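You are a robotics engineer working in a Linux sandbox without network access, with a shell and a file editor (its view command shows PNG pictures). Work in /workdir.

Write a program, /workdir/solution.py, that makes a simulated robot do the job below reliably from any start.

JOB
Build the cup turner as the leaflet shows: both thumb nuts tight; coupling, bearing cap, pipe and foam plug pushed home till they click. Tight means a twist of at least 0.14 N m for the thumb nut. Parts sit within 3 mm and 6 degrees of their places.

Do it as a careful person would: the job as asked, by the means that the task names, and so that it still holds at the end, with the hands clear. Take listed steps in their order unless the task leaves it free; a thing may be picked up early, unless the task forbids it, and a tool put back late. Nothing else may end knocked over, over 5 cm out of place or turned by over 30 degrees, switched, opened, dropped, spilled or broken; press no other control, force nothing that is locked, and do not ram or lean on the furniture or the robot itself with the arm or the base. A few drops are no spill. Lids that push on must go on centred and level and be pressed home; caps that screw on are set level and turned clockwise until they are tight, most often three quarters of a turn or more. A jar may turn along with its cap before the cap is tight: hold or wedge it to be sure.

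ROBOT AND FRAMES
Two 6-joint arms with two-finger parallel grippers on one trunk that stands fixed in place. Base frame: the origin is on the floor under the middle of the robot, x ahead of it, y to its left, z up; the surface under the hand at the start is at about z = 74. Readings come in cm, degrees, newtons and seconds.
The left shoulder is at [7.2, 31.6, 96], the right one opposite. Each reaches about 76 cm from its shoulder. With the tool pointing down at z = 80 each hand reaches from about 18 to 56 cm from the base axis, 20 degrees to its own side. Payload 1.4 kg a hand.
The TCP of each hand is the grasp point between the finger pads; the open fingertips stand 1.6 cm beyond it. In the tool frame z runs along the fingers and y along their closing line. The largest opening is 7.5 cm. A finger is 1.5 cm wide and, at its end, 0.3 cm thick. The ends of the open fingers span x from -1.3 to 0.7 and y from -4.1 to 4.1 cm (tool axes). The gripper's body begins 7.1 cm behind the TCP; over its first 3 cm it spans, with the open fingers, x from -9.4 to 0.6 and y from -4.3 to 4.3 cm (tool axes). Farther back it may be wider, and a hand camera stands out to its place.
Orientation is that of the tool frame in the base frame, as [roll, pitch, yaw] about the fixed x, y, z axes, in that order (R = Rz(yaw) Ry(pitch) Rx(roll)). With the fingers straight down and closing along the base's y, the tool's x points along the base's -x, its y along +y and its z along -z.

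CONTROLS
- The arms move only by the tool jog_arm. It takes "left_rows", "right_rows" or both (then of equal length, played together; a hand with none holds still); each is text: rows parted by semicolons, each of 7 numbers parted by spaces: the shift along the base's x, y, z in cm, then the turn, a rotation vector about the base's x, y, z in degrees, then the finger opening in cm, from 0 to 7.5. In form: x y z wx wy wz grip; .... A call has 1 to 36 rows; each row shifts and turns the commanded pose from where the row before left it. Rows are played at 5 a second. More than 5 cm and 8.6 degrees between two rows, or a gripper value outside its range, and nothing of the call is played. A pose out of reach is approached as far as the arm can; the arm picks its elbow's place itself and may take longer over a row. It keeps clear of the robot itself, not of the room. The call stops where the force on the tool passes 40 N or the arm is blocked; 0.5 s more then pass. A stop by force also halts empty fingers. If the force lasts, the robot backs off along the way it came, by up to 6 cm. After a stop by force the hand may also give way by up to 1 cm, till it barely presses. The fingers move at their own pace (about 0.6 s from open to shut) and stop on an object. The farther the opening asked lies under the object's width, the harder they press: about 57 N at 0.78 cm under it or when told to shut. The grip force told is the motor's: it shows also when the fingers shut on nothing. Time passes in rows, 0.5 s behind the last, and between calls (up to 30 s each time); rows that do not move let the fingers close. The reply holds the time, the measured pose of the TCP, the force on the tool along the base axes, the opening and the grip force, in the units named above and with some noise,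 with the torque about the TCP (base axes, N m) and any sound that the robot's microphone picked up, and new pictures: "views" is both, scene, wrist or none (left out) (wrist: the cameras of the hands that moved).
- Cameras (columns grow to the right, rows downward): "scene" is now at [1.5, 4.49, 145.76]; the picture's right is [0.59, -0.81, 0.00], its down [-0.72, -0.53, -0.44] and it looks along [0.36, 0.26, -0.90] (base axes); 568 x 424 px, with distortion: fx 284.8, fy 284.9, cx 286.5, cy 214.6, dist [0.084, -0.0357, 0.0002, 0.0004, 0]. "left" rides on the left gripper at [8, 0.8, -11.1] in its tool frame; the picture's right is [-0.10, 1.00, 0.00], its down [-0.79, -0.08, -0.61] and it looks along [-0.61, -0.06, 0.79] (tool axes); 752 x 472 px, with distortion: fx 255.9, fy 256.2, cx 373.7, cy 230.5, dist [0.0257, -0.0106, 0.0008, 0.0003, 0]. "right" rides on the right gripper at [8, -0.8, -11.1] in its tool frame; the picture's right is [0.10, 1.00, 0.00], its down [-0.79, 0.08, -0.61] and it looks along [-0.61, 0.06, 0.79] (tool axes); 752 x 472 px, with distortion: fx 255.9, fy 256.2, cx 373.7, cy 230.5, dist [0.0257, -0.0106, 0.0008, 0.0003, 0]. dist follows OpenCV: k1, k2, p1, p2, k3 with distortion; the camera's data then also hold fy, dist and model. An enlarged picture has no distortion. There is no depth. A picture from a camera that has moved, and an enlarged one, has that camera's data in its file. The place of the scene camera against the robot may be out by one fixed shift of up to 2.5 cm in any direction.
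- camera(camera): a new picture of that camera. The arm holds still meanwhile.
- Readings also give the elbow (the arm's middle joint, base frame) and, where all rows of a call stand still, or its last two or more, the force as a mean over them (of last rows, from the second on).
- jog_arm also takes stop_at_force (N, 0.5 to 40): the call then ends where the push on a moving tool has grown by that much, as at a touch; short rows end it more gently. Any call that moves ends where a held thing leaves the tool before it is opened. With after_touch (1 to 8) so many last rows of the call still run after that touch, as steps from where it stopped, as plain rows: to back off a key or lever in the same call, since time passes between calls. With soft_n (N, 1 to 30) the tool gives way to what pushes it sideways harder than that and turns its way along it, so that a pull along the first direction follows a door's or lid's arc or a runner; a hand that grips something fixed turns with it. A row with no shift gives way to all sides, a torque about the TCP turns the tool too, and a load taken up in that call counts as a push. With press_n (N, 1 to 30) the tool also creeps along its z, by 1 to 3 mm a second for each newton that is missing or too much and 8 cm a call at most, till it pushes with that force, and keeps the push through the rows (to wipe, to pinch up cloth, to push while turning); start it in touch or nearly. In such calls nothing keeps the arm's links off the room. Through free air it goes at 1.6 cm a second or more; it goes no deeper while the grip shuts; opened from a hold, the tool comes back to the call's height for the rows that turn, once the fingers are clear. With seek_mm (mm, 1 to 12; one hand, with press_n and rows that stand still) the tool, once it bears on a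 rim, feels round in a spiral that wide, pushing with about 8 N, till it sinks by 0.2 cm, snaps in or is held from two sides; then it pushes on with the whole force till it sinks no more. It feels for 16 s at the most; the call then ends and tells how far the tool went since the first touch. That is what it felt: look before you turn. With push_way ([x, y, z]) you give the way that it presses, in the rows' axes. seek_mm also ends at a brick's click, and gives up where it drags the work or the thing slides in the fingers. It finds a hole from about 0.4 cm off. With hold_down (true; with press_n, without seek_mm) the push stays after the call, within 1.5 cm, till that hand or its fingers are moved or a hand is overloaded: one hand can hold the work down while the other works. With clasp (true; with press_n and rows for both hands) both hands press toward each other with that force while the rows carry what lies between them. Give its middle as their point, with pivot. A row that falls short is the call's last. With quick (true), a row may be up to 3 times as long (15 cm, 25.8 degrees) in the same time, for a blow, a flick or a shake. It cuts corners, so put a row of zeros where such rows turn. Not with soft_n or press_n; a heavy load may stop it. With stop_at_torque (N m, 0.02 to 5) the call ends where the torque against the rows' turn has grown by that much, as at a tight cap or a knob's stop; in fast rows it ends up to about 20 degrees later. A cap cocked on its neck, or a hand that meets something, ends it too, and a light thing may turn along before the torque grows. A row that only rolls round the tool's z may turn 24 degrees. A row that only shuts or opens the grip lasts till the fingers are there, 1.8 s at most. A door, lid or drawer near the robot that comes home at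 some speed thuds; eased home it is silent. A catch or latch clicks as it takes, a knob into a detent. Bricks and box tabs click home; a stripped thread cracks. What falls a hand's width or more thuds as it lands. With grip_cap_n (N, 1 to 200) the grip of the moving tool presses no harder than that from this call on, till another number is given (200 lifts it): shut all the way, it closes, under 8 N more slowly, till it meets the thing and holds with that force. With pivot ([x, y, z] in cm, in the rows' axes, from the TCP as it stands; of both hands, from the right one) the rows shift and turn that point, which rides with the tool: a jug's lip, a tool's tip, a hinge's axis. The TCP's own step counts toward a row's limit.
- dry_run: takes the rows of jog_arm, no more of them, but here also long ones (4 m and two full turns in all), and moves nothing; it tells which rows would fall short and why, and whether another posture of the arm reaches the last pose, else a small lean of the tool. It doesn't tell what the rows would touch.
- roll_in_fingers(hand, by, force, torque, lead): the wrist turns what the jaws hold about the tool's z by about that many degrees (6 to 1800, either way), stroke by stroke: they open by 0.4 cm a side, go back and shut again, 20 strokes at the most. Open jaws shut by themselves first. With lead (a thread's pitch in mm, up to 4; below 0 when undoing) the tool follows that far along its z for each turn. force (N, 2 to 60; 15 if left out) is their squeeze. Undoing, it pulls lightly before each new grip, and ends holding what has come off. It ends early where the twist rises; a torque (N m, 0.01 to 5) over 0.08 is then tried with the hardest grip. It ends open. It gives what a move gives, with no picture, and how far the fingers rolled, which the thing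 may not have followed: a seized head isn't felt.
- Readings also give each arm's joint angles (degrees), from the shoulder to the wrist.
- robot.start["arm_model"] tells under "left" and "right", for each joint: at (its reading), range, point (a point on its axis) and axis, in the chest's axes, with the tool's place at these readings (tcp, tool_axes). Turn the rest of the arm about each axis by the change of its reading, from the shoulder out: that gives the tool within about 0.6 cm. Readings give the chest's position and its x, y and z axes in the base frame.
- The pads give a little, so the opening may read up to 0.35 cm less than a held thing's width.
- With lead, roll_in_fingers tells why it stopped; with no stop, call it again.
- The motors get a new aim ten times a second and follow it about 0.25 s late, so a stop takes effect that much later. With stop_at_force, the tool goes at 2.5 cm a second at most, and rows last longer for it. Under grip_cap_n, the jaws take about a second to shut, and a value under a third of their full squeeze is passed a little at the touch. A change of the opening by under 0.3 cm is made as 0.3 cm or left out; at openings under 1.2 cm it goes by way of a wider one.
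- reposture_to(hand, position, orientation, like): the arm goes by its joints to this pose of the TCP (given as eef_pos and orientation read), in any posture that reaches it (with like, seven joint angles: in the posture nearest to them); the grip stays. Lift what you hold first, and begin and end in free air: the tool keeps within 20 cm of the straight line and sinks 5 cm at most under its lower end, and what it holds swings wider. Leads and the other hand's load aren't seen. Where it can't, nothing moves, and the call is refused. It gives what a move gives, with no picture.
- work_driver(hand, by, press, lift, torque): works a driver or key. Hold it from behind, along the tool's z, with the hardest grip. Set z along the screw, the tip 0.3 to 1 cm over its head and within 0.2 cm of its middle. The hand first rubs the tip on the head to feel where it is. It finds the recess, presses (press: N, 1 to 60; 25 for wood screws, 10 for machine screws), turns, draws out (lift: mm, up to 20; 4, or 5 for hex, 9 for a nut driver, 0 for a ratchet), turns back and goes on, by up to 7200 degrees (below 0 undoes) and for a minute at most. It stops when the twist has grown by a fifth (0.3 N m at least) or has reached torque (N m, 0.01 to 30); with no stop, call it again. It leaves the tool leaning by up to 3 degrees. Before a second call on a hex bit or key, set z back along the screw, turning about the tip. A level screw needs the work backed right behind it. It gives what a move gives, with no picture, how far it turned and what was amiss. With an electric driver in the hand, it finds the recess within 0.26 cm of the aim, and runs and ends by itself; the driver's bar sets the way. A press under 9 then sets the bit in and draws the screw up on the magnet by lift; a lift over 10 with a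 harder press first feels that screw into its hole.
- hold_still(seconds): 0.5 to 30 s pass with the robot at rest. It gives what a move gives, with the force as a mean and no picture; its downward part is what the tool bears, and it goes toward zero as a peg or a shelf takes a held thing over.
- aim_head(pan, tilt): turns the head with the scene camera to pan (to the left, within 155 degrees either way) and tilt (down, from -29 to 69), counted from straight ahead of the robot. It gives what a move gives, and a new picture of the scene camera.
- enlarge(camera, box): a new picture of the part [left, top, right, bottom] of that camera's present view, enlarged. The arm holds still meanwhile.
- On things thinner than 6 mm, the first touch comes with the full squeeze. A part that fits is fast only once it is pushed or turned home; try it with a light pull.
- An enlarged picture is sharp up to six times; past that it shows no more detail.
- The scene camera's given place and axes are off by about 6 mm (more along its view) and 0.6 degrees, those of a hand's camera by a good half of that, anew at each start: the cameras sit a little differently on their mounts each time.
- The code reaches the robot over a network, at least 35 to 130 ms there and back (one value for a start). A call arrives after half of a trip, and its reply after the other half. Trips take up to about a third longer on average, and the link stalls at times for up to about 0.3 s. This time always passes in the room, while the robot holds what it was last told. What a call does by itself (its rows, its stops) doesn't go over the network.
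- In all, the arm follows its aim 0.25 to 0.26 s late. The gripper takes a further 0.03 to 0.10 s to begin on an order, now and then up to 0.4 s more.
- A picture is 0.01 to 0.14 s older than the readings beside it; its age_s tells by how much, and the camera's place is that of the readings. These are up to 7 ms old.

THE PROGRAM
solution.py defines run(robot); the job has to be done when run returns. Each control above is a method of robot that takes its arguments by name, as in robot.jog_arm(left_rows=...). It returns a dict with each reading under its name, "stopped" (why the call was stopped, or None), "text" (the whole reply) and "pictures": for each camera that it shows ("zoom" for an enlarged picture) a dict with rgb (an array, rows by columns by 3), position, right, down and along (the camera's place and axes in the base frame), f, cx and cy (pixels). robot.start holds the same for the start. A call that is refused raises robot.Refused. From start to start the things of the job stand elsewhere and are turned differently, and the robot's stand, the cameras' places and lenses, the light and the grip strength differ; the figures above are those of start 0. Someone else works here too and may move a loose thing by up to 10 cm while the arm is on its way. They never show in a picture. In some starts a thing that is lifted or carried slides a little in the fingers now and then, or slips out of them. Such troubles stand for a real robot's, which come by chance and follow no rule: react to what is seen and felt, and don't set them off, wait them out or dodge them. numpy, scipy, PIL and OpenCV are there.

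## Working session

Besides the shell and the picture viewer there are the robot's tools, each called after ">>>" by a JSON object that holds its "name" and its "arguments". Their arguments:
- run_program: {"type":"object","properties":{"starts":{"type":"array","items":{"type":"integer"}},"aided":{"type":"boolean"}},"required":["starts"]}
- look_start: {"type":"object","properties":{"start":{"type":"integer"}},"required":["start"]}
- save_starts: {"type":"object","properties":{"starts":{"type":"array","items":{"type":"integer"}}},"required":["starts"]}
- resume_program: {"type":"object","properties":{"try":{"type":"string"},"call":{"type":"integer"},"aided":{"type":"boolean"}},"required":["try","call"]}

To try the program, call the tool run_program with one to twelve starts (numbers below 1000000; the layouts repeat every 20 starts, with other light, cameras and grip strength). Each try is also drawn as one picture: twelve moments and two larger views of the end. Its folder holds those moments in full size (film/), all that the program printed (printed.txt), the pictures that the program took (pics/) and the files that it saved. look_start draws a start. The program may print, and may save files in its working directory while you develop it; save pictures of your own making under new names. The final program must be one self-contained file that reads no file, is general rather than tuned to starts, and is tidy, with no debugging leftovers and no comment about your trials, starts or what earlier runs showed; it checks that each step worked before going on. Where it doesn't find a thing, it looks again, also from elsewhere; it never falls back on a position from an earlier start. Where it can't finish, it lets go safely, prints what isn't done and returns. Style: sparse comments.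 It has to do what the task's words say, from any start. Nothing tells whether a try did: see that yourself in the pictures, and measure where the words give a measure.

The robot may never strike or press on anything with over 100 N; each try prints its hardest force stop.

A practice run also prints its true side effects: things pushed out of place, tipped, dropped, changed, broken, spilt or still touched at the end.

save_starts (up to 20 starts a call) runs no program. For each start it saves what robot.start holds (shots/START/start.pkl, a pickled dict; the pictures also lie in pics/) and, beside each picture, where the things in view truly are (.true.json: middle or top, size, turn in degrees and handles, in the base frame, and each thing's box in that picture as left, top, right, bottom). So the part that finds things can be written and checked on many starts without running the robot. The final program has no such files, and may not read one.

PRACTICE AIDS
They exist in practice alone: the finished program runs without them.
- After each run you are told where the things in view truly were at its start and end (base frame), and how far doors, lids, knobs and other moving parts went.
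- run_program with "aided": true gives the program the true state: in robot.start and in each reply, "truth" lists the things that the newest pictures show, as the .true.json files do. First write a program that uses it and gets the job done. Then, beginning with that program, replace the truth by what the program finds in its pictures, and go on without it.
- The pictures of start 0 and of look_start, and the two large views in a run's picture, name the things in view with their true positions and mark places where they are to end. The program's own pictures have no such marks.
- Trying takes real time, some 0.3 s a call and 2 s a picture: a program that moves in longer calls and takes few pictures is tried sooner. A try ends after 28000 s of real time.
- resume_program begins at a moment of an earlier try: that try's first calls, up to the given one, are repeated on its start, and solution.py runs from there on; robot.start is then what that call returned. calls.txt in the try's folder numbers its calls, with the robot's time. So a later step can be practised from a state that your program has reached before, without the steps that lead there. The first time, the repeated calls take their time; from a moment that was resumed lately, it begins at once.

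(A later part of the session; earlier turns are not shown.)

```bash
cd /workdir && cat src/i_plan.py src/l_push.py src/m_job.py
```

```text
# ---------------------------------------------------------------- choosing grips

class Station:
    """Where an arm may grip a thing that stands at one of the places, and that comes or leaves by the shift way."""

    def __init__(self, arm, grips, places, way, room, margins, push=None):
        self.arm, self.grips, self.places, self.room = arm, grips, places, room
        self.way, self.margins = way, margins
        self.poses = self.places @ np.array([grip.T for grip in self.grips]).reshape(-1, 1, 4, 4)
        self.rough = np.full(self.poses.shape[:2], np.inf)
        down = self.poses[..., 2, 2] < 0.3
        poses = self.poses[down]
        ease = np.min([arm.ease(P) for P in (poses, shifted(poses, way), poses @ BACK_OFF)], 0)
        cost = (angle(poses[:, :3, 2], -Z) / 35) ** 2 + 14 / np.maximum(ease, 1)
        if push is not None:
            cost += np.abs(arm.give(arm.readings_for(poses), poses[:, :3, 3], push)).max(1) / 4
        self.rough[down] = np.where(ease > 3.5, cost, np.inf)

    def check(self, g, t):
        """The added cost of a tight place, and the opening that fits there."""
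        arm, P = self.arm, self.poses[g, t]
        poses = np.array([P, P @ pose((0, 0, -1.5)), P @ BACK_OFF, shifted(P, self.way / 2), shifted(P, self.way)])
        if self.room.clearance(moved(P, arm.hand_balls(self.grips[g].width)), 1.5) < 0.05:
            return np.inf, None
        for k, margin in enumerate(self.margins):
            opening = min(self.grips[g].width + 2 * margin, WIDEST)
            hand, least = arm.hand_balls(opening), np.inf
            for T in poses:
                least = min(least, self.room.clearance(moved(T, hand), 1.5))
                if least < 0.1:
                    break
            else:
                least = min(least, self.room.clearance(arm.link_balls(arm.inverse(P)), 2.5) - 1,
                            *(TRUNK.clearance(moved(T, hand)) for T in arm.forward(arm.readings_for(poses[::2]))))
            if least >= 0.1:
                return 0.45 / (least + 0.1) + 0.8 * k, opening
        return np.inf, None

    def serve(self, g):
        """The best place for one grip, and the grip with its cost and opening there."""
        place, grip = None, self.grips[g]._replace(cost=np.inf)
        for t in np.argsort(self.rough[g])[:12]:
            cost = self.grips[g].cost + self.rough[g, t]
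            if cost + 0.3 >= grip.cost:
                break
            extra, opening = self.check(g, t)
            if cost + extra < grip.cost:
                place, grip = t, grip._replace(cost=cost + extra, opening=opening)
        return place, grip

    def offers(self):
        return [(place, grip) for place, grip in map(self.serve, range(len(self.grips))) if place is not None]

    def cheapest(self):
        """The number of the cheapest grip with its place and its data there, if any grip serves."""
        found = None, None, Grip(None, None, np.inf)
        bounds = [grip.cost + rough.min(initial=np.inf) + 0.3 for grip, rough in zip(self.grips, self.rough)]
        for g in np.argsort(bounds):
            if bounds[g] >= found[2].cost:
                break
            found = min(found, (g, *self.serve(g)), key=lambda entry: entry[2].cost)
        return found


Meeting = namedtuple('Meeting', 'cost given taken T')
SPINS = np.array([pose(R=R) for R in Rotation.random(3000, random_state=0).as_matrix()])
VENUES = np.array(list(itertools.product((32, 39, 46), (-10, 0, 10, 20), (13, 18, 24))))


def hand_gap(giver, given, taker, taken):
    """The least distance between two hands while one takes a thing over from the other."""
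    held, hand, least = giver.outline(given.width + 0.8), taker.hand_balls(taken.opening), np.inf
    for back, away in ((0, 0), (1.5, 0), (4.5, 0), (0, 1.5), (0, 4.5)):
        least = min(least, held.clearance(moved(pose(away * Z) @ inv(given.T) @ taken.T @ pose(-back * Z), hand), 1))
        if least < 0.15:
            break
    return least


def venue(hands, level):
    """The cost and pose of a thing at which two hands, each given as arm, grip and room, can hold it together."""
    cost = sum((angle(SPINS[:, :3, :3] @ grip.T[:3, 2], (0.3, 0.65 * arm.sign, -0.7)) / 45) ** 2 for arm, grip, _ in hands)
    spins = np.argsort(cost)[:200]
    poses = shifted(np.repeat(SPINS[spins, None], len(VENUES), 1), VENUES + level * Z).reshape(-1, 4, 4)
    cost = (cost[spins, None] + VENUES[:, 2] / 6 + np.abs(VENUES[:, 0] - 40) / 10).ravel()
    for arm, grip, _ in hands:
        ease = np.minimum(arm.ease(poses @ grip.T), arm.ease(poses @ grip.T @ BACK_OFF))
        cost += np.where(ease > 6, 14 / np.maximum(ease, 1), np.inf)
    for k in np.argsort(cost)[:min(np.isfinite(cost).sum(), 60)]:
        gaps = []
        for (arm, grip, room), (other, opposite, _) in (hands, hands[::-1]):
            T, links = poses[k] @ grip.T @ pose(-2 * Z), Solids(other.link_blocks(other.inverse(poses[k] @ opposite.T)))
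            rows = np.concatenate([moved(T, arm.hand_balls(grip.width + 1)), arm.link_balls(arm.inverse(T))])
            gaps += [room.clearance(rows), links.clearance(rows), TRUNK.clearance(moved(T, arm.body_balls))]
        if min(gaps) > 2.5:
            return cost[k], poses[k]
    return np.inf, None


def meeting(twins, giver, picks, taker, takes, rooms, level):
    """The cheapest way to pass a thing from a hand with one of the picks to a hand with one of the takes."""
    takes = [grip._replace(T=twin @ grip.T, opening=min(grip.width + 1.3, WIDEST)) for grip in takes for twin in twins]
    best, tried = Meeting(np.inf, None, None, None), 0
    if not picks or not takes:
        return best
    spreads = angle(np.array([grip.T[:3, 2] for grip in picks])[:, None], np.array([grip.T[:3, 2] for grip in takes]))
    costs = np.add.outer([grip.cost for grip in picks], [grip.cost for grip in takes]) + ((spreads - 105) / 60) ** 2
    costs[spreads < 55] = np.inf
    for i, j in zip(*np.unravel_index(np.argsort(costs, axis=None)[:6000], costs.shape)):
        if costs[i, j] + 5 >= best.cost or tried > 40:
            break
        least = hand_gap(giver, picks[i], taker, takes[j])
        if least >= 0.15 and costs[i, j] + 0.6 / least + 4.4 < best.cost:
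            tried += 1
            cost, T = venue([(giver, picks[i], rooms[giver]), (taker, takes[j], rooms[taker])], level)
            best = min(best, Meeting(costs[i, j] + 0.6 / least + cost, picks[i], takes[j], T), key=lambda m: m.cost)
    return best


# ---------------------------------------------------------------- push fits

# A hand at the pose T that pushes along way, at a point given in the tool's frame
Push = namedtuple('Push', 'arm T point way')


class Pusher(Screwer):
    def stance(self, arm, room, node, point, way, turns, opening):
        """The cost and pose of fingertips that push that way at a point; all is in the node's frame."""
        tips = np.clip(5 * way @ turns[:, :3, :3], -1, 1) * (0.4, 0.25 * (not opening), 0) + TIP * Z
        local = shifted(turns, point - np.einsum('kij,kj->ki', turns[:, :3, :3], tips))
        poses, ahead = node.T @ local, node.T[:3, :3] @ way
        q = arm.readings_for(poses)
        lead = arm.give(q, apply(node.T, point), 25 * ahead)
        ease = np.minimum(arm.ease(poses), arm.ease(poses @ BACK_OFF))
        ease = np.minimum(ease, np.nan_to_num(np.minimum(q + lead - LOW, HIGH - q - lead).min(1)))
        cost = np.where(ease > 3, np.abs(np.nan_to_num(lead)).max(1) / 2 + 25 / np.maximum(ease, 1), np.inf)
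        hand = arm.hand_balls(opening)
        for k in np.argsort(cost)[:np.isfinite(cost).sum()]:
            if TRUNK.clearance(moved(arm.forward(q[k] + lead[k]), hand)) > 0 and all(
                    self.clearance(arm, room, arm.readings_for(T), hand[hand[:, 2] < top]) > 0.5
                    for T, top in ((poses[k], -1), (shifted(poses[k], -2.5 * ahead), 2), (poses[k] @ BACK_OFF, 2))):
                return cost[k], local[k]
        return np.inf, None

    def touch(self, arms, node, point, way, turns, opening):
        """Sets the fingertips of one of the arms before a point of node, ready to push."""
        stances = {arm: self.stance(arm, self.room(arm, arms), node, point, way, turns, opening) for arm in arms}
        arm = min(arms, key=lambda a: stances[a][0])
        (cost, local), ahead = stances[arm], node.T[:3, :3] @ way
        if cost == np.inf:
            raise Trouble(f'no hand can push on the {node.name}')
        say('touch', arm.side, cost, (node.T @ local)[:3, 2], (node.T @ local)[:3, 0])
        if len(arms) > 1:
            self.park(self.other(arm))
        self.travel(arm, shifted(node.T @ local, -2.5 * ahead), max(opening, 1))
        self.register(self.picture(arm.side))
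        arm.order, arm.exit = opening, -3 * ahead
        self.shake(arm, arm.line(shifted(node.T @ local, -0.6 * ahead), 0.6), 5)
        return Push(arm, node.T @ local, apply(inv(local), point), ahead)

    def hold_base(self, arm):
        turns = np.array([a @ b for a in about(1, np.arange(130, 231, 5)) for b in HALF_TURN])
        with contextlib.suppress(Trouble):
            return self.touch([arm], self.things['base'], (11, 0, 2.1), -Z, turns, WIDEST)
        return self.touch([arm], self.things['base'], (13.8, 0, 2.1), -Z, turns, WIDEST)

    def on_axis(self, arm, thing, x):
        """Shut fingers before an end face."""
        turns = np.array([a @ b @ c for a in about(2, np.arange(-45, 46, 15) + 180 * (x > 0))
                          for b in about(1, np.arange(90, 151, 10)) for c in about(2, np.arange(0, 360, 45))])
        return self.touch([arm], thing, (x, 0, 0), -np.sign(x) * X, turns, 0)

    def on_top(self, cap, aside):
        """Shut fingers whose ends lie flat across the middle of the cap, so that it cannot roll."""
        turns = np.array([a @ turn(180 * Y) @ b for a in about(0, np.arange(-28, 29, 4)) for b in HALF_TURN])
        return self.touch(self.arms, cap, (aside, 0, 0.7), -Z, turns, 0)

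    def bear(self, loads):
        """Has each hand push with its force; tells why that was stopped, if it was."""
        paths = {}
        for push, force in loads:
            q = push.arm.readings_for(push.T)
            if np.isnan(q).any():
                raise Trouble('a pose is out of reach')
            paths[push.arm] = q + push.arm.give(q, apply(push.T, push.point), force * push.way) + tremor(1, 4)
        return self.jog(paths)

    def press(self, push, thing, most, brace=None):
        """Pushes ever harder, while the other hand keeps pace, till the part clicks or that force is reached."""
        arm, way, seat = push.arm, push.way, SEATS[thing.name]

        def bear(force, depth):
            loads = [(push._replace(T=shifted(push.T, depth * way)), force)]
            if brace:
                loads.append((brace, min(2 * force, 5 + 0.9 * force) if brace.way[2] < -0.7 else max(force - 1, 0)))
            return self.bear(loads)

        force, gone, stops = 0, 0, 0
        stopped = bear(0, 0.15)
        while not self.clicked() and force < most and stops < 4:
            miss = apply(arm.T, push.point) - apply(push.T, push.point)
            say('press', force, miss @ way, miss - (miss @ way) * way, arm.force, brace and (brace.arm.force, gap(brace.T, brace.arm.T)))
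            force, gone = force + 2 * (miss @ way - gone < 0.3), miss @ way
            if gone > seat.proud + seat.within + 0.8 + 0.05 * force or norm(miss - gone * way) > 1.5:
                break
            stopped = bear(force, gone + 0.12)
            if stopped:
                force, stops = 0.4 * force, stops + 1
        for share in (0.6, 0.25, 0):
            stopped = stopped or bear(share * force, gone - 0.04 * (1 - share) * force)
        say('pressed', force, gone, stopped, self.clicked())

    def brace(self, arm):
        """Sets the other hand so that the work stays put under this arm's push along the pipe."""
        if arm is self.right:
            return self.on_axis(self.left, self.things['motor'], -1.7)
        return self.hold_base(self.right)

    def press_held(self, arm, thing, opening):
        """Pushes the pipe home, or the coupling so far onto the shaft that it stays there."""
        seat, half_way = SEATS[thing.name], thing.name == 'coupling'
        if not self.clicked():
            brace, tilt = self.brace(arm), turn(-LEAN * half_way * self.seat(thing)[0][:3, 1])
            tip = apply(thing.T, seat.tip)
            T = pose(tip) @ tilt @ pose(-tip) @ arm.T
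            push = Push(arm, T, thing.local[:3, 3], tilt[:3, :3] @ self.seat(thing)[1])
            self.press(push, thing, seat.force + self.whim, brace)
        self.leave(self.other(arm))
        if not (half_way or self.clicked()):
            raise Trouble(f'the {thing.name} does not click')
        self.release(arm, thing, opening, 0.55 * (not self.clicked()))

    def squeeze_home(self, coupling):
        """Squeezes the motor and the coupling between the fingers of one hand."""
        upright, width = self.things['motor upright'], 6.35 + max(self.short(coupling), 0.3)
        holds = grips((width / 2 - 1.2, 0, 7.5), X, min(width, 7), (0,))
        options = [(Station(arm, holds, upright.T[None], 2 * Z, self.room(arm, (coupling, self.other(arm))),
                            (0.3,)).cheapest()[2], arm) for arm in self.arms]
        grip, arm = min(options, key=lambda option: option[0].cost)
        if grip.T is None:
            raise Trouble('no hand can span the motor and the coupling')

        def at(height, back):
            return upright.T @ pose((2.55 - back - grip.T[0, 3], 0, 0)) @ grip.T @ pose(-height * Z)

        self.park(self.other(arm))
        self.travel(arm, at(7, 0.6), WIDEST)
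        self.expect(coupling, self.picture(arm.side))
        arm.exit = -7 * arm.T[:3, 2]
        self.slide(arm, at(4.8, 0.6))
        self.close_look(arm.side, apply(upright.T, (2, 0, 7.5)), 4)
        self.settle(arm, at(3.5, 0.5), 0.15)
        self.settle(arm, at(3.4, 0), 0.1)
        self.feed(arm, at(0, 0), 0 * Z)
        say('spanned', arm.side, grip.cost, width, gap(at(0, 0), arm.T), arm.force)
        if norm(gap(at(0, 0), arm.T)[:3]) < 0.8:
            self.slide(arm, at(0, 0.55), 0.3)
            for force in (24, 36, 200):
                if not self.clicked():
                    self.fingers(arm, 0, grip_cap_n=force)
                    self.jog({arm: [arm.aim] * 3})
                    say('squeezed', force, arm.opening, arm.force, self.sounds)
        self.fingers(arm, WIDEST, grip_cap_n=200)

    def press_cap(self, cap):
        """The cap looks alike on both sides but snaps on one only; on the other it lies flush and is turned over."""
        for aside in (0, 0.15, -0.15):
            push = self.on_top(cap, aside)
            self.press(push, cap, SEATS[cap.name].force)
            self.leave(push.arm)
            if self.clicked():
                return
            camera, _ = self.look_at(cap, 22, 70, cap.T[:3, 0])
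            self.expect(cap, self.picture(camera))
            self.expect(cap, self.picture(camera, cap.corners()))
            say('cap stands', self.short(cap))
            if self.short(cap) < SEATS[cap.name].proud / 2:
                break
        cap.local, cap.twins = cap.local @ turn(180 * Y), HALF_TURN

    def straighten(self):
        """Sets the motor upright straight, as the pushes along the pipe may leave it leaning in its slot."""
        upright = self.things['motor upright']
        for _ in range(4):
            camera, _ = self.look_at(upright, 22, 50, upright.T[:3, 1], point=apply(upright.T, 12 * Z))
            for points in (None, upright.corners()):
                self.expect(upright, self.picture(camera, points, 4), 1)
            lean = (apply(upright.local, 7.5 * Z) - SEATS[upright.name].at)[0]
            say('lean', lean, gap(pose(SEATS[upright.name].at), upright.local), gap(pose(SEATS['pipe upright'].at), self.things['pipe upright'].local))
            if abs(lean) < 0.13:
                return
            arm, name, x = (self.left, 'motor', -1.7) if lean < 0 else (self.right, 'foam plug', 2.8)
            self.park(self.other(arm))
            push = self.on_axis(arm, self.things[name], x)
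            self.feed(arm, shifted(push.T, abs(lean) * push.way), push.way)
            self.leave(arm)

    def press_loose(self, thing):
        """Pushes a part home that stands before its seat by itself."""
        if thing.name == 'coupling':
            self.squeeze_home(thing)
        elif thing.name == 'bearing cap':
            self.press_cap(thing)
        else:
            self.park(self.left)
            push = self.on_axis(self.right, thing, 2.8)
            self.press(push, thing, SEATS[thing.name].force + self.whim, self.brace(self.right))
        for arm in self.arms[::-1]:
            self.leave(arm)
        if not self.clicked():
            raise Trouble(f'the {thing.name} does not click')


# ---------------------------------------------------------------- the job

# The base is lifted by the rib between its middle slot and its recess.
RIB = [Grip(pose((1.52, 0, 1.74 + 0.3 * abs(np.sin(lean * RAD))), rot(lean * X) @ rot(90 * Z) @ rot(180 * Y)) @ flip
            @ pose(-TIP * Z), 2.76, abs(lean) / 6, 3.7) for lean in (0, -12, 12, -24, 24) for flip in HALF_TURN]
FOOT = balls([(x, y, 1) for x in np.linspace(-15, 15, 21) for y in np.linspace(-6, 6, 9)], 0)
WEIGHT = 4  # of the base, in N


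def awkward(T):
    """How badly poses of the base suit the arms: it is best across the robot, with the motor's end on the left."""
    yaw = wrap(np.arctan2(T[..., 1, 0], T[..., 0, 0]) / RAD + 90)
    x, y = T[..., 0, 3], T[..., 1, 3]
    stretch = np.maximum(np.hypot(x - 6, y + 19) - 55.5, 0)
    return np.abs(yaw) / 8 + ((x - 36) / 6) ** 2 + ((y - 16) / 14) ** 2 + stretch ** 2


def flights(start, end, clutter):
    """Ways to carry the base over the clutter from one level pose to another, the lowest first."""
    step = gap(start, end)
    for height, yaw in itertools.product((1.5, 3, 5, 8), (step[5], step[5] - 360 * np.sign(step[5]))):
        shares = np.linspace(0, 1, int(abs(yaw) / 4.5 + norm(step[:3])) + 2)
        level = [nudged(start, np.r_[k * step[:3] + height * Z, 0, 0, k * yaw]) for k in shares]
        if all(clutter.clearance(moved(shifted(T, -1.5 * Z), FOOT)) > 0.7 for T in level):
            rises = np.arange(0.3, height, 0.3)
            yield np.array([shifted(start, h * Z) for h in rises] + level + [shifted(end, h * Z) for h in rises[::-1]])


class Builder(Pusher):
    def __init__(self, robot):
        super().__init__(robot)
        self.base, self.done = self.things['base'], []

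    def strays(self):
        return [part for part in self.known() if part.name in SEATS and part.name not in HOLDERS]

    def flight(self, arm, grip, T):
        """The poses by which an arm with that grip can carry the base to T, if it can."""
        room, hand = self.room(arm, (self.base, self.other(arm))), arm.hand_balls(grip.opening)
        for poses in flights(self.flat(self.base.T), T, Solids(self.clutter((self.base,)))):
            q = arm.readings_for(poses @ grip.T)
            if (arm.ease(poses @ grip.T).min() > 5 - 2 * bool(arm.held) and np.abs(np.diff(q, axis=0)).max() < 20
                    and all(self.clearance(arm, room, p, hand) > 0.8 - 0.3 * bool(arm.held) for p in q[::3])):
                return poses

    def flat(self, T):
        return pose((*T[:2, 3], self.table.T[2, 3]), rot(heading(T[:3, 0]) * Z))

    def base_move(self):
        """A better place for the base, with the arm and grip that can bring it there."""
        (low, high), now, clutter = self.span(), self.flat(self.base.T), Solids(self.clutter((self.base,)))
        limit = awkward(now) - 1 if clutter.clearance(moved(now, FOOT)) > 0.1 else np.inf
        if limit < 1.5:
            return None
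        spots = [(x, y, now[2, 3]) for x in np.arange(self.front() + 7, 50, 1.5) for y in np.arange(low + 38, high - 38, 0.7)]
        places = shifted(np.repeat(about(2, np.r_[-120:-60:5, -60:240:15])[:, None], len(spots), 1), spots).reshape(-1, 4, 4)
        places = np.array([now] + [T for T in places[awkward(places) < limit] if moved(T, FOOT)[:, 0].min() > self.front() - 2])
        gaps = np.array([clutter.clearance(moved(T, FOOT), 2.5) for T in places])
        costs = awkward(places) + np.where(gaps > 1, 2.5 - gaps, np.inf)
        for part in self.strays():
            costs += 3 * np.exp(-(norm((places @ pose((-11.5, 0, 0)) - part.T)[:, :3, 3], axis=1) / 10) ** 2)
        options = []
        for arm, grip in itertools.product(self.arms, RIB):
            ease = np.minimum(arm.ease(places @ grip.T), arm.ease(places @ grip.T @ BACK_OFF))
            extra = grip.cost + self.whim * self.belief.random.random()
            options += [(cost + extra, arm, grip, T) for cost, T, e in list(zip(costs, places, ease))[1:]
                        if cost < np.inf and min(e, ease[0]) > 5]
        options.sort(key=lambda option: option[0])
        return next((option[1:] for option in options if self.flight(*option[1:]) is not None), None)

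    def drop_base(self, arm):
        """Lowers the base onto the table and lets go of it."""
        with contextlib.suppress(Trouble):
            self.feed(arm, shifted(self.flat(self.base.T), -0.1 * Z) @ inv(self.base.local), 0 * Z)
        self.let_go(arm, RIB[0].opening)
        self.deposit(self.base, self.table, self.flat(self.base.T), (0.5, 0.5, 0.03, 0.2, 0.2, 3), arm)
        self.leave(arm)

    def place_base(self):
        """Turns and shifts the base, if need be, till both hands can work on it."""
        base = self.base
        for _ in range(5):
            self.locate(base)
            move = self.base_move()
            say('base', base.T[:2, 3], heading(base.T[:3, 0]), awkward(base.T), move and (move[0].side, move[1].cost, move[2][:2, 3], heading(move[2][:3, 0])))
            if not move:
                return
            arm, grip, T = move
            self.park(self.other(arm))
            self.take(arm, base, grip)
            poses = self.flight(arm, grip, T)
            if poses is not None:
                tools, borne = poses @ inv(base.local), np.clip(2 * (poses[:, 2, 3:] - T[2, 3]), 0, 1)
                q = arm.readings_for(tools)
                self.follow(arm, q + borne * arm.give(q, tools[:, :3, 3], WEIGHT * Z))
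            self.drop_base(arm)
            self.expect(base, self.picture(arm.side))

    def fit(self, thing):
        """Does one step of the leaflet, going on from wherever the part is."""
        seat, arm, nut = SEATS[thing.name], None, 'nut' in thing.name
        loose = seat.force and thing.name != 'pipe'
        self.locate(self.base)
        if not self.clicked():
            self.locate(thing)
        stays = thing.fitted and (nut or loose and self.whim % 3 < 2 and thing.T[2, 2] > 0)
        if not (self.clicked() or stays):
            arm, twin, opening = self.fetch(thing, [self.right] if thing.name == 'pipe' else self.arms)
            self.insert(arm, thing, twin)
            if nut:
                arm = self.start_nut(arm, thing, opening)
            elif thing.name in ('coupling', 'pipe'):
                self.press_held(arm, thing, opening)
            else:
                self.release(arm, thing, opening, seat.proud * (not self.clicked()))
        if nut:
            self.screw(arm, thing)
        elif seat.force and not self.clicked():
            self.press_loose(thing)
        if loose or not thing.known:
            self.put(thing, self.things[seat.host], self.seat(thing)[0], spread(0.1, 1.5))
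        thing.fitted = True

    def recover(self):
        """Frees the hands after a mishap."""
        self.call('hold_still', seconds=1)
        for arm in self.arms:
            thing = arm.held
            if thing and (arm.opening < arm.hold - 0.6 or self.clicked()):
                self.put(thing, self.table, thing.T, spread(0, 0))
                arm.held, thing.known, thing.item = None, False, Item(thing.shape.mesh, thing)
                arm.exit = None if arm.exit is None else -4.5 * arm.T[:3, 2]
            if not arm.held and arm.order < arm.opening - 0.3:
                self.fingers(arm, arm.opening + 1, grip_cap_n=200)
        for arm in sorted(self.arms, key=lambda a: a.held is not None):
            with contextlib.suppress(Trouble):
                self.drop_base(arm) if arm.held is self.base else self.leave(arm)

    def attempt(self, step, *arguments):
        for self.whim in range(6):
            try:
                return step(*arguments)
            except Trouble as trouble:
                say('TROUBLE', trouble)
                reason = trouble
                self.recover()
        raise reason

    def prepare(self):
        self.attempt(self.survey)
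        checkpoint(self, 'surveyed')
        self.attempt(self.place_base)
        for part in self.strays():
            if norm((part.T - self.base.T)[:2, 3]) < 26:
                self.attempt(self.make_way, part)

    def build(self):
        for name in list(SEATS)[len(self.done):]:
            checkpoint(self, name)
            self.sounds = ''
            self.attempt(self.fit, self.things[name])
            self.done.append(name)
        checkpoint(self, 'built')
        with contextlib.suppress(Trouble):
            self.straighten()

    def lay_down(self, arm):
        """Puts a held part on a free spot, or else lowers it where it is."""
        thing = arm.held
        station = self.shelf(thing, [])(arm, thing, self.picks(arm, thing))
        _, place, grip = station.cheapest()
        with contextlib.suppress(Trouble):
            if place is not None:
                self.put_down(arm, thing, station.places[place], grip.opening)
        if arm.held:
            room, rows, depth = self.room(arm), moved(arm.T, self.load(arm, arm.opening)), 0
            while depth < 30 and room.clearance(moved(pose(-depth * Z), rows)) > 0.4:
                depth += 0.3
            with contextlib.suppress(Trouble):
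                self.slide(arm, shifted(arm.T, -depth * Z))
            self.let_go(arm, arm.width + 1)
            thing.known = False

    def retire(self):
        """Empties the hands and takes them away from the work."""
        for arm in self.arms:
            with contextlib.suppress(Trouble):
                if arm.held:
                    self.lay_down(arm)
                self.leave(arm)
        for arm in self.arms:
            with contextlib.suppress(Trouble):
                self.park(arm)


def run(robot):
    builder = Builder(robot)
    try:
        builder.prepare()
        builder.build()
    except Trouble as trouble:
        print(f'Stopped, as {trouble}. Not done:', ', '.join(list(SEATS)[len(builder.done):]))
    finally:
        builder.retire()
```

```bash
cd /workdir && cat src/f_scene.py src/h_move.py
```

```text
# ---------------------------------------------------------------- the scene, and looking at it

class Thing(Node):
    def __init__(self, name, shape):
        super().__init__()
        self.name, self.shape, self.item = name, shape, Item(shape.mesh, self)
        self.known = self.doubtful = self.fitted = False
        self.kit, self.twins = None, shape.twins

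    def corners(self):
        return apply(self.T, self.shape.mesh.corners)

    def middle(self):
        return apply(self.T, self.shape.mesh.middle)

    def placed(self):
        return self.known and (not isinstance(self.parent, Thing) or self.parent.placed())

    def play(self, lost=False):
        """How far it may have given way since it was last seen."""
        if isinstance(self.parent, Arm):
            return np.array([0.3, 0.03, 0.3, 1, 6, 1])
        if self.fitted:
            return np.array([0.08, 0.03, 0.05, 0.3, 2.5, 0.3]) if 'upright' in self.name else spread(0.1, 1.5)
        if 'board' in self.name:
            return np.array([1, 1, 0, 0, 0, 2]) * lost
        return np.array([0.3, 0.3, 0.03, 0.3, 0.3, 12 / self.shape.mesh.radius])


class Scene:
    def __init__(self, robot):
        self.robot, self.belief, self.sounds = robot, Belief(), ''
        self.left, self.right = self.arms = [Arm(robot, side, self.belief) for side in ('left', 'right')]
        self.table = Node(local=pose((35, 20, 74)))
        self.belief.reset(self.table, (0, 0, 0.3, 0.05, 0.05, 0))
        trunk = Node()
        self.belief.reset(trunk, spread(1.2, 0))
        self.head = Node(Node(trunk, camera_pose(robot.start['pictures']['scene'])))
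        self.belief.reset(self.head, spread((0.6, 0.6, 0.9), 0.6))
        self.cameras = {'scene': self.head, 'left': self.left.camera, 'right': self.right.camera}
        self.lenses = {name: Picture(robot.start['pictures'][name], node) for name, node in self.cameras.items()}
        for lens in self.lenses.values():
            lens.balance()
        self.things = {name: Thing(name, shape) for name, shape in make_shapes().items()}
        for thing in self.things.values():
            self.belief.reset(thing, np.zeros(6))
        self.plate = Item(Mesh(box((-10, 16.5), (-43, 43.3), (84, 86))), Node())
        self.limbs = [Mesh(lathe([(0, -3), (r, -3), (r, norm(np.subtract(b, a)) + 3), (0, norm(np.subtract(b, a)) + 3)],
                                 pose(a, between(Z, np.subtract(b, a))), 8)) for _, a, b, r in self.left.links]

    def call(self, name, **arguments):
        try:
            reply = getattr(self.robot, name)(**arguments)
        except self.robot.Refused as refusal:
            raise Trouble(f'the robot refused a call ({refusal})')
        self.sounds += reply.get('heard') or ''
        if 'left_eef_pos' in reply:
            for arm in self.arms:
                arm.read(reply)
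        return reply

    def clicked(self):
        return 'snap' in self.sounds or 'click' in self.sounds

    def known(self):
        return [thing for thing in self.things.values() if thing.placed()]

    def supports(self):
        return [thing for thing in self.known() if thing.shape.top]

    def boards(self):
        return [thing for thing in self.supports() if thing.name != 'base']

    def span(self):
        """How far the place of work reaches to the right and to the left."""
        ys = [board.T[1, 3] for board in self.boards()]
        if len(ys) < 2:
            ys = [self.robot.start[arm.side + '_eef_pos'][1] for arm in self.arms]
        return min(ys) - 24, max(ys) + 27

    def front(self):
        """An x from which on there is sure to be table."""
        return max([board.corners()[:, 0].min() for board in self.boards()], default=18)

    def put(self, thing, parent, T, sigma):
        """Sets the belief about a thing anew; sigma is in the parent's axes."""
        thing.parent, thing.local, thing.known = parent, inv(parent.T) @ T, True
        self.belief.reset(thing, sigma)

    def attach(self, thing, parent, keep, sigma):
        """Lets a thing ride with another node; keep tells which of its six unknowns carry over."""
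        T = thing.T
        J = np.kron(np.eye(2), parent.T[:3, :3].T) @ self.belief.slopes(thing, parent, T[:3, 3])
        self.belief.recast(thing, np.diag(keep) @ J)
        self.belief.loosen(thing, sigma)
        thing.parent, thing.local = parent, inv(parent.T) @ T

    def deposit(self, thing, support, T, sigma, teller):
        """Lays a thing on a support, at a place that shares the errors of the node that tells it."""
        self.put(thing, teller, T, np.zeros(6))
        self.attach(thing, support, (1, 1, 0, 0, 0, 1), sigma)

    def arm_items(self, arm):
        frames = arm.frames(arm.true(arm.q))
        limbs = [Item(mesh, Node(local=frames[link[0]])) for mesh, link in zip(self.limbs, arm.links)]
        return arm.finger_items() + [Item(arm.body, arm)] + limbs

    def items(self):
        """All that may be seen or hide something."""
        return [thing.item for thing in self.known()] + [self.plate] + self.arm_items(self.left) + self.arm_items(self.right)

    def aim_head(self, point):
        way = point - self.head.T[:3, 3]
        tilt = np.clip(angle(way, Z) - 90, -29, 69)
        data = self.call('aim_head', pan=round(heading(point), 1), tilt=round(tilt, 1))['pictures']['scene']
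        self.head.parent.local = camera_pose(data)
        self.belief.loosen(self.head, spread(0.02, 0.04))
        return Picture(data, self.head)

    def picture(self, camera, points=None, margin=1.0):
        """A new picture, enlarged so that it just shows the points."""
        lens = self.lenses[camera]
        if points is not None:
            pixels = np.clip(lens.project(points), 0, lens.size)
            border = margin * lens.f[0] / norm(np.mean(points, 0) - lens.node.T[:3, 3])
            half = max(((np.ptp(pixels, axis=0) / 2 + border) / lens.size).max(), 1 / 12) * lens.size
            if half[0] < 0.42 * lens.size[0]:
                middle = np.clip((pixels.min(0) + pixels.max(0)) / 2, half, lens.size - half)
                box_ = [int(round(v)) for v in (*(middle - half), *(middle + half))]
                return Picture(self.call('enlarge', camera=camera, box=box_)['pictures']['zoom'], lens.node)
        return Picture(self.call('camera', camera=camera)['pictures'][camera], lens.node)

    def close_look(self, camera, point, radius):
        return self.register(self.picture(camera, point + radius * CUBE, 0))

    def in_view(self, camera, point, radius, share=0.6):
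        """Whether the camera has a fair sight of what lies around the point."""
        lens = self.lenses[camera]
        local = apply(inv(lens.node.T), point + 0.6 * radius * CUBE * (1, 1, 0.5))
        if local[:, 2].min() < 3 or not lens.inside(lens.pixels(local)).all():
            return False
        return hidden(lens.node.T, self.items(), local - radius * unit(local)).mean() < share

    def register(self, pic):
        """Corrects the belief by a picture; what is not where it should be is sought again farther off."""
        before = self.belief.state()
        best = self.match(pic)
        for lost in (False, True):
            seen = {n: found for n, found in best.items() if isinstance(n, Thing) and found[1] >= 25}
            poor = [n for n, (score, _) in seen.items() if score < 0.32]
            lying = {n: count for n, (_, count) in seen.items() if not isinstance(n.parent, Arm)}
            if not poor or lost and sum(lying.get(n, 0) for n in poor) <= 0.4 * sum(lying.values()):
                break
            after, loose = self.belief.state(), set()
            for node in poor + [pic.node.parent]:
                while isinstance(node, (Thing, Arm)):
                    loose.add(node)
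                    node = node.parent
            self.belief.restore(before)
            for node in loose:
                self.belief.loosen(node, node.play(lost))
            found = self.match(pic)
            gains = {n: found.get(n, (0,))[0] - score for n, (score, _) in seen.items()}
            if max(gains[n] for n in poor) > 0.12 and sum(gains.values()) > 0.1 + 0.3 * lost:
                say('      again', lost, [nm(n) for n in poor])
                best = found
            else:
                self.belief.restore(after)
        return best

    def refit(self, thing, pic, play=0.25):
        """Corrects the belief by a picture, with ever more play for one thing; tells its agreement and its points."""
        before, best, was = self.belief.state(), None, thing.local
        for share in (play, 1.3, 4):
            self.belief.restore(before)
            self.belief.loosen(thing, share * thing.play())
            score, count = (self.match if best else self.register)(pic).get(thing, (0, 0))
            slide = norm((thing.local @ inv(was))[:3, 3]) * isinstance(thing.parent, Arm)
            if not best or score > best[0] + 0.1 + 0.05 * slide ** 2 and count > 0.6 * best[1]:
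                best = score, count, self.belief.state()
            say('      refit', share, score, count, slide)
            if best[0] > 0.5 or best[1] == 0:
                break
        self.belief.restore(best[2])
        return best[:2]

    def expect(self, thing, pic, play=0.25):
        """Forgets a thing that should show in the picture and does not."""
        score, count = self.refit(thing, pic, play)
        if count > 15 and score < 0.3 and not isinstance(thing.parent, Arm):
            thing.known = thing.fitted = False
            raise Trouble(f'the {thing.name} is not where it was')

    def match(self, pic):
        """Fits what is known to a picture, the surest first; tells how well each node's edges agree."""
        belief, others, scores = self.belief, self.items(), {}
        todo = [i for i in others if isinstance(i.node, Thing)]
        if pic.node is not self.head and pic.node.parent.opening > 0.8:
            todo += [i for i in others if i.node is pic.node.parent and i.mesh is not i.node.body]
        while todo:
            tracks = [t for t in (Track(pic, item, others) for item in todo) if t.count >= 10]
            if not tracks:
                break
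            blurs = np.array([belief.blur(t) for t in tracks])
            limit = 5 if blurs.min() < 5 else 1.7 * blurs.min()
            batch, todo = ([t for t, b in zip(tracks, blurs) if (b <= limit) == near] for near in (True, False))
            items, todo, before = [t.item for t in batch], [t.item for t in todo], belief.state()
            reach = np.clip(2.5 * blurs[blurs <= limit].max(), 3, 12)
            trials = []
            for step in [None] if limit == 5 else belief.leads(pic, batch, int(min(12 + 3 * limit, 120))):
                fitted = belief.fit(pic, items, others, reach, step)
                trials.append((agreement(fitted)[0], step, fitted, {i.node: agreement(fitted, i.node) for i in items},
                               belief.state()))
                belief.restore(before)
            overall, step, fitted, found, after = max(trials, key=lambda trial: trial[0])
            good = [i for i in items if found[i.node][0] > (0.5 if overall < 0.4 else 0.3 if step is None else 0.38)]
            if len(good) == len(items):
                belief.restore(after)
            elif good:
                belief.fit(pic, good, others, reach, step)
            scores.update(found)
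        return scores


# ---------------------------------------------------------------- moving

def tremor(moving, still):
    """A fading tremor that frees the joints of their friction."""
    sizes = np.r_[np.full(moving - 1, 1.8), np.linspace(2, 0.8, still), 0]
    return np.outer(sizes * (-1) ** np.arange(len(sizes)), FRICTION * (1, 1, -1, 1, -1, 1))


class Mover(Scene):
    def other(self, arm):
        return self.right if arm is self.left else self.left

    def jog(self, plans, **options):
        """Plays the joint aims of one or both arms; tells why it stopped, if it did."""
        rows = {arm: [] for arm in plans}
        for aims in zip(*plans.values()):
            count = max(arm.strides(arm.aim, aim, 3 if 'quick' in options else 1) for arm, aim in zip(plans, aims))
            for arm, aim in zip(plans, aims):
                rows[arm] += arm.rows(arm.aim, aim, count)
                arm.aim = aim
        for k in range(0, max(map(len, rows.values())), 36):
            texts = {arm.side + '_rows': ';'.join(rows[arm][k:k + 36]) for arm in plans}
            stopped = self.call('jog_arm', views='none', **texts, **options)['stopped']
            if stopped:
                for arm in plans:
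                    arm.aim = arm.q
                return stopped

    def follow(self, arm, path):
        """Moves through free air."""
        if np.isnan(path).any():
            raise Trouble('a pose is out of reach')
        if self.jog({arm: arm.aims(path)}):
            raise Trouble(f'the {arm.side} arm was stopped')
        arm.aim = arm.q + np.clip(arm.aim - arm.q, -1.3 * FRICTION, 1.3 * FRICTION)

    def slide(self, arm, T, pace=1.0):
        self.follow(arm, arm.line(T, pace))

    def shake(self, arm, path, rows=9, **options):
        if np.isnan(path).any():
            raise Trouble('a pose is out of reach')
        if self.jog({arm: np.concatenate([path, [path[-1]] * rows]) + tremor(len(path), rows)}, **options):
            raise Trouble(f'the {arm.side} arm was stopped')

    def settle(self, arm, T, within=0.1, tip=None):
        """Brings the tool, or its point tip, within that distance of its place in free air."""
        for gain in (0.75, 0.5, 0.4, 0.3):
            miss = gap(arm.T, T)
            lever = 0 * Z if tip is None else tip - arm.T[:3, 3]
            if norm(miss[:3] + np.cross(miss[3:], lever) * RAD) < within and norm(miss[3:]) < 7 * within:
                return
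            if norm(miss[:3]) > 0.5 and arm.force @ unit(miss[:3]) < -11:
                raise Trouble(f'the {arm.side} hand meets something')
            self.shake(arm, arm.readings_for(T[None]))
            arm.aim = arm.aim + gain * (arm.q - arm.aim)

    def fingers(self, arm, opening, **options):
        arm.order = float(np.clip(opening, 0, WIDEST))
        self.jog({arm: [arm.aim]}, **options)

    def clutter(self, without=()):
        """The things on the table, and the space around the work that has not been looked at."""
        (low, high), every = self.span(), (-150, 150)
        blocks = [block(every, (high, 150), (0, 150)), block((10, 150), (-150, low), (70, 82)),
                  block((72 if self.things['leaflet'].known else 50, 150), every, (70, 101))]
        for kit, frame in [(board.kit[0], board.T @ board.kit[1]) for board in self.boards() if board.kit]:
            blocks += carried([b for name in kit for b in RAILS.get(name, [])], frame)
        return blocks + [b for thing in self.known() if thing not in without for b in carried(thing.shape.blocks, thing.T)]

    def room(self, arm, without=(), extra=()):
        """What an arm has to keep clear of."""
        blocks = self.clutter((arm.held, *without)) + carried([block((-30, 60), (-150, 150), (-10, 0))], self.table.T)
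        if not all(self.things[name].known for name in HOLDERS):
            blocks.append(block((10, 150), (-150, 150), (70, 88)))
        if self.other(arm) not in without:
            blocks += self.other(arm).blocks()
        return Solids(blocks + list(extra))

    def clearance(self, arm, room, q, hand):
        true = arm.true(q)
        return min(room.clearance(moved(arm.forward(true), hand)), room.clearance(arm.link_balls(true)),
                   TRUNK.clearance(moved(arm.forward(q), hand)) + 0.7)

    def load(self, arm, opening):
        hand = arm.hand_balls(opening)
        return np.concatenate([hand, moved(arm.held.local, arm.held.shape.balls)]) if arm.held else hand

    def route(self, arm, goal, opening):
        """Joint readings that lead to the goal with room to spare."""
        room, hand, random = self.room(arm), self.load(arm, opening), self.belief.random
        ends = [(arm.forward(q)[:3, 3], self.clearance(arm, room, q, hand)) for q in (arm.q, goal)]

        def steps(points, pace):
            legs = []
                n = max(norm((b - a)[:3]) / 4.2, norm((b - a)[3:]) / 7.5) / pace
                legs.append(np.linspace(a, b, int(n) + 2)[1:])
            return np.concatenate(legs)

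        def free(points, spare):
            for q in random.permutation(steps(points, 0.5)):
                at = arm.forward(q)[:3, 3]
                need = min([spare] + [c - 0.25 + 0.15 * norm(at - p) for p, c in ends])
                if self.clearance(arm, room, q, hand) < need:
                    return False
            return True

        routes = [[arm.q, goal]]
        for k in range(260):
            lifts = np.array([[0, -1, -0.3, 0.6, 0, 0]]) * random.uniform(2, 14 + k / 8, (2, 1))
            vias = np.array([arm.q, goal]) + lifts + random.normal(size=(2, 6)) * k / 14
            vias = np.clip(vias, np.maximum(LOW + 2, (-180, -90, 26, -90, 0, -180)), HIGH - 2)
            routes.append([arm.q, *[vias, vias[:1], vias[1:], [vias.mean(0)]][k % 4], goal])
        routes.sort(key=lambda points: len(steps(points, 0.5)))
        for spare in (2.2, 1.0):
            for points in routes:
                if free(points, spare):
                    return steps(points, 0.75 if arm.held else 1.0)
        raise Trouble(f'the {arm.side} arm finds no way')

    def travel(self, arm, T, opening=None):
        goal = arm.readings_for(T) if T.shape == (4, 4) else T
        if np.isnan(goal).any():
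            raise Trouble('a pose is out of reach')
        opening = arm.opening if opening is None else opening
        path = self.route(arm, goal, max(opening, arm.opening))
        if not arm.held:
            arm.order = opening
        self.follow(arm, np.concatenate([path, [goal]]))

    def park(self, arm):
        goal = np.array([-88.0, -25, 112, 70, 90, 0])
        if np.abs(arm.q - goal).max() > 4 and not arm.held:
            self.travel(arm, goal)
```

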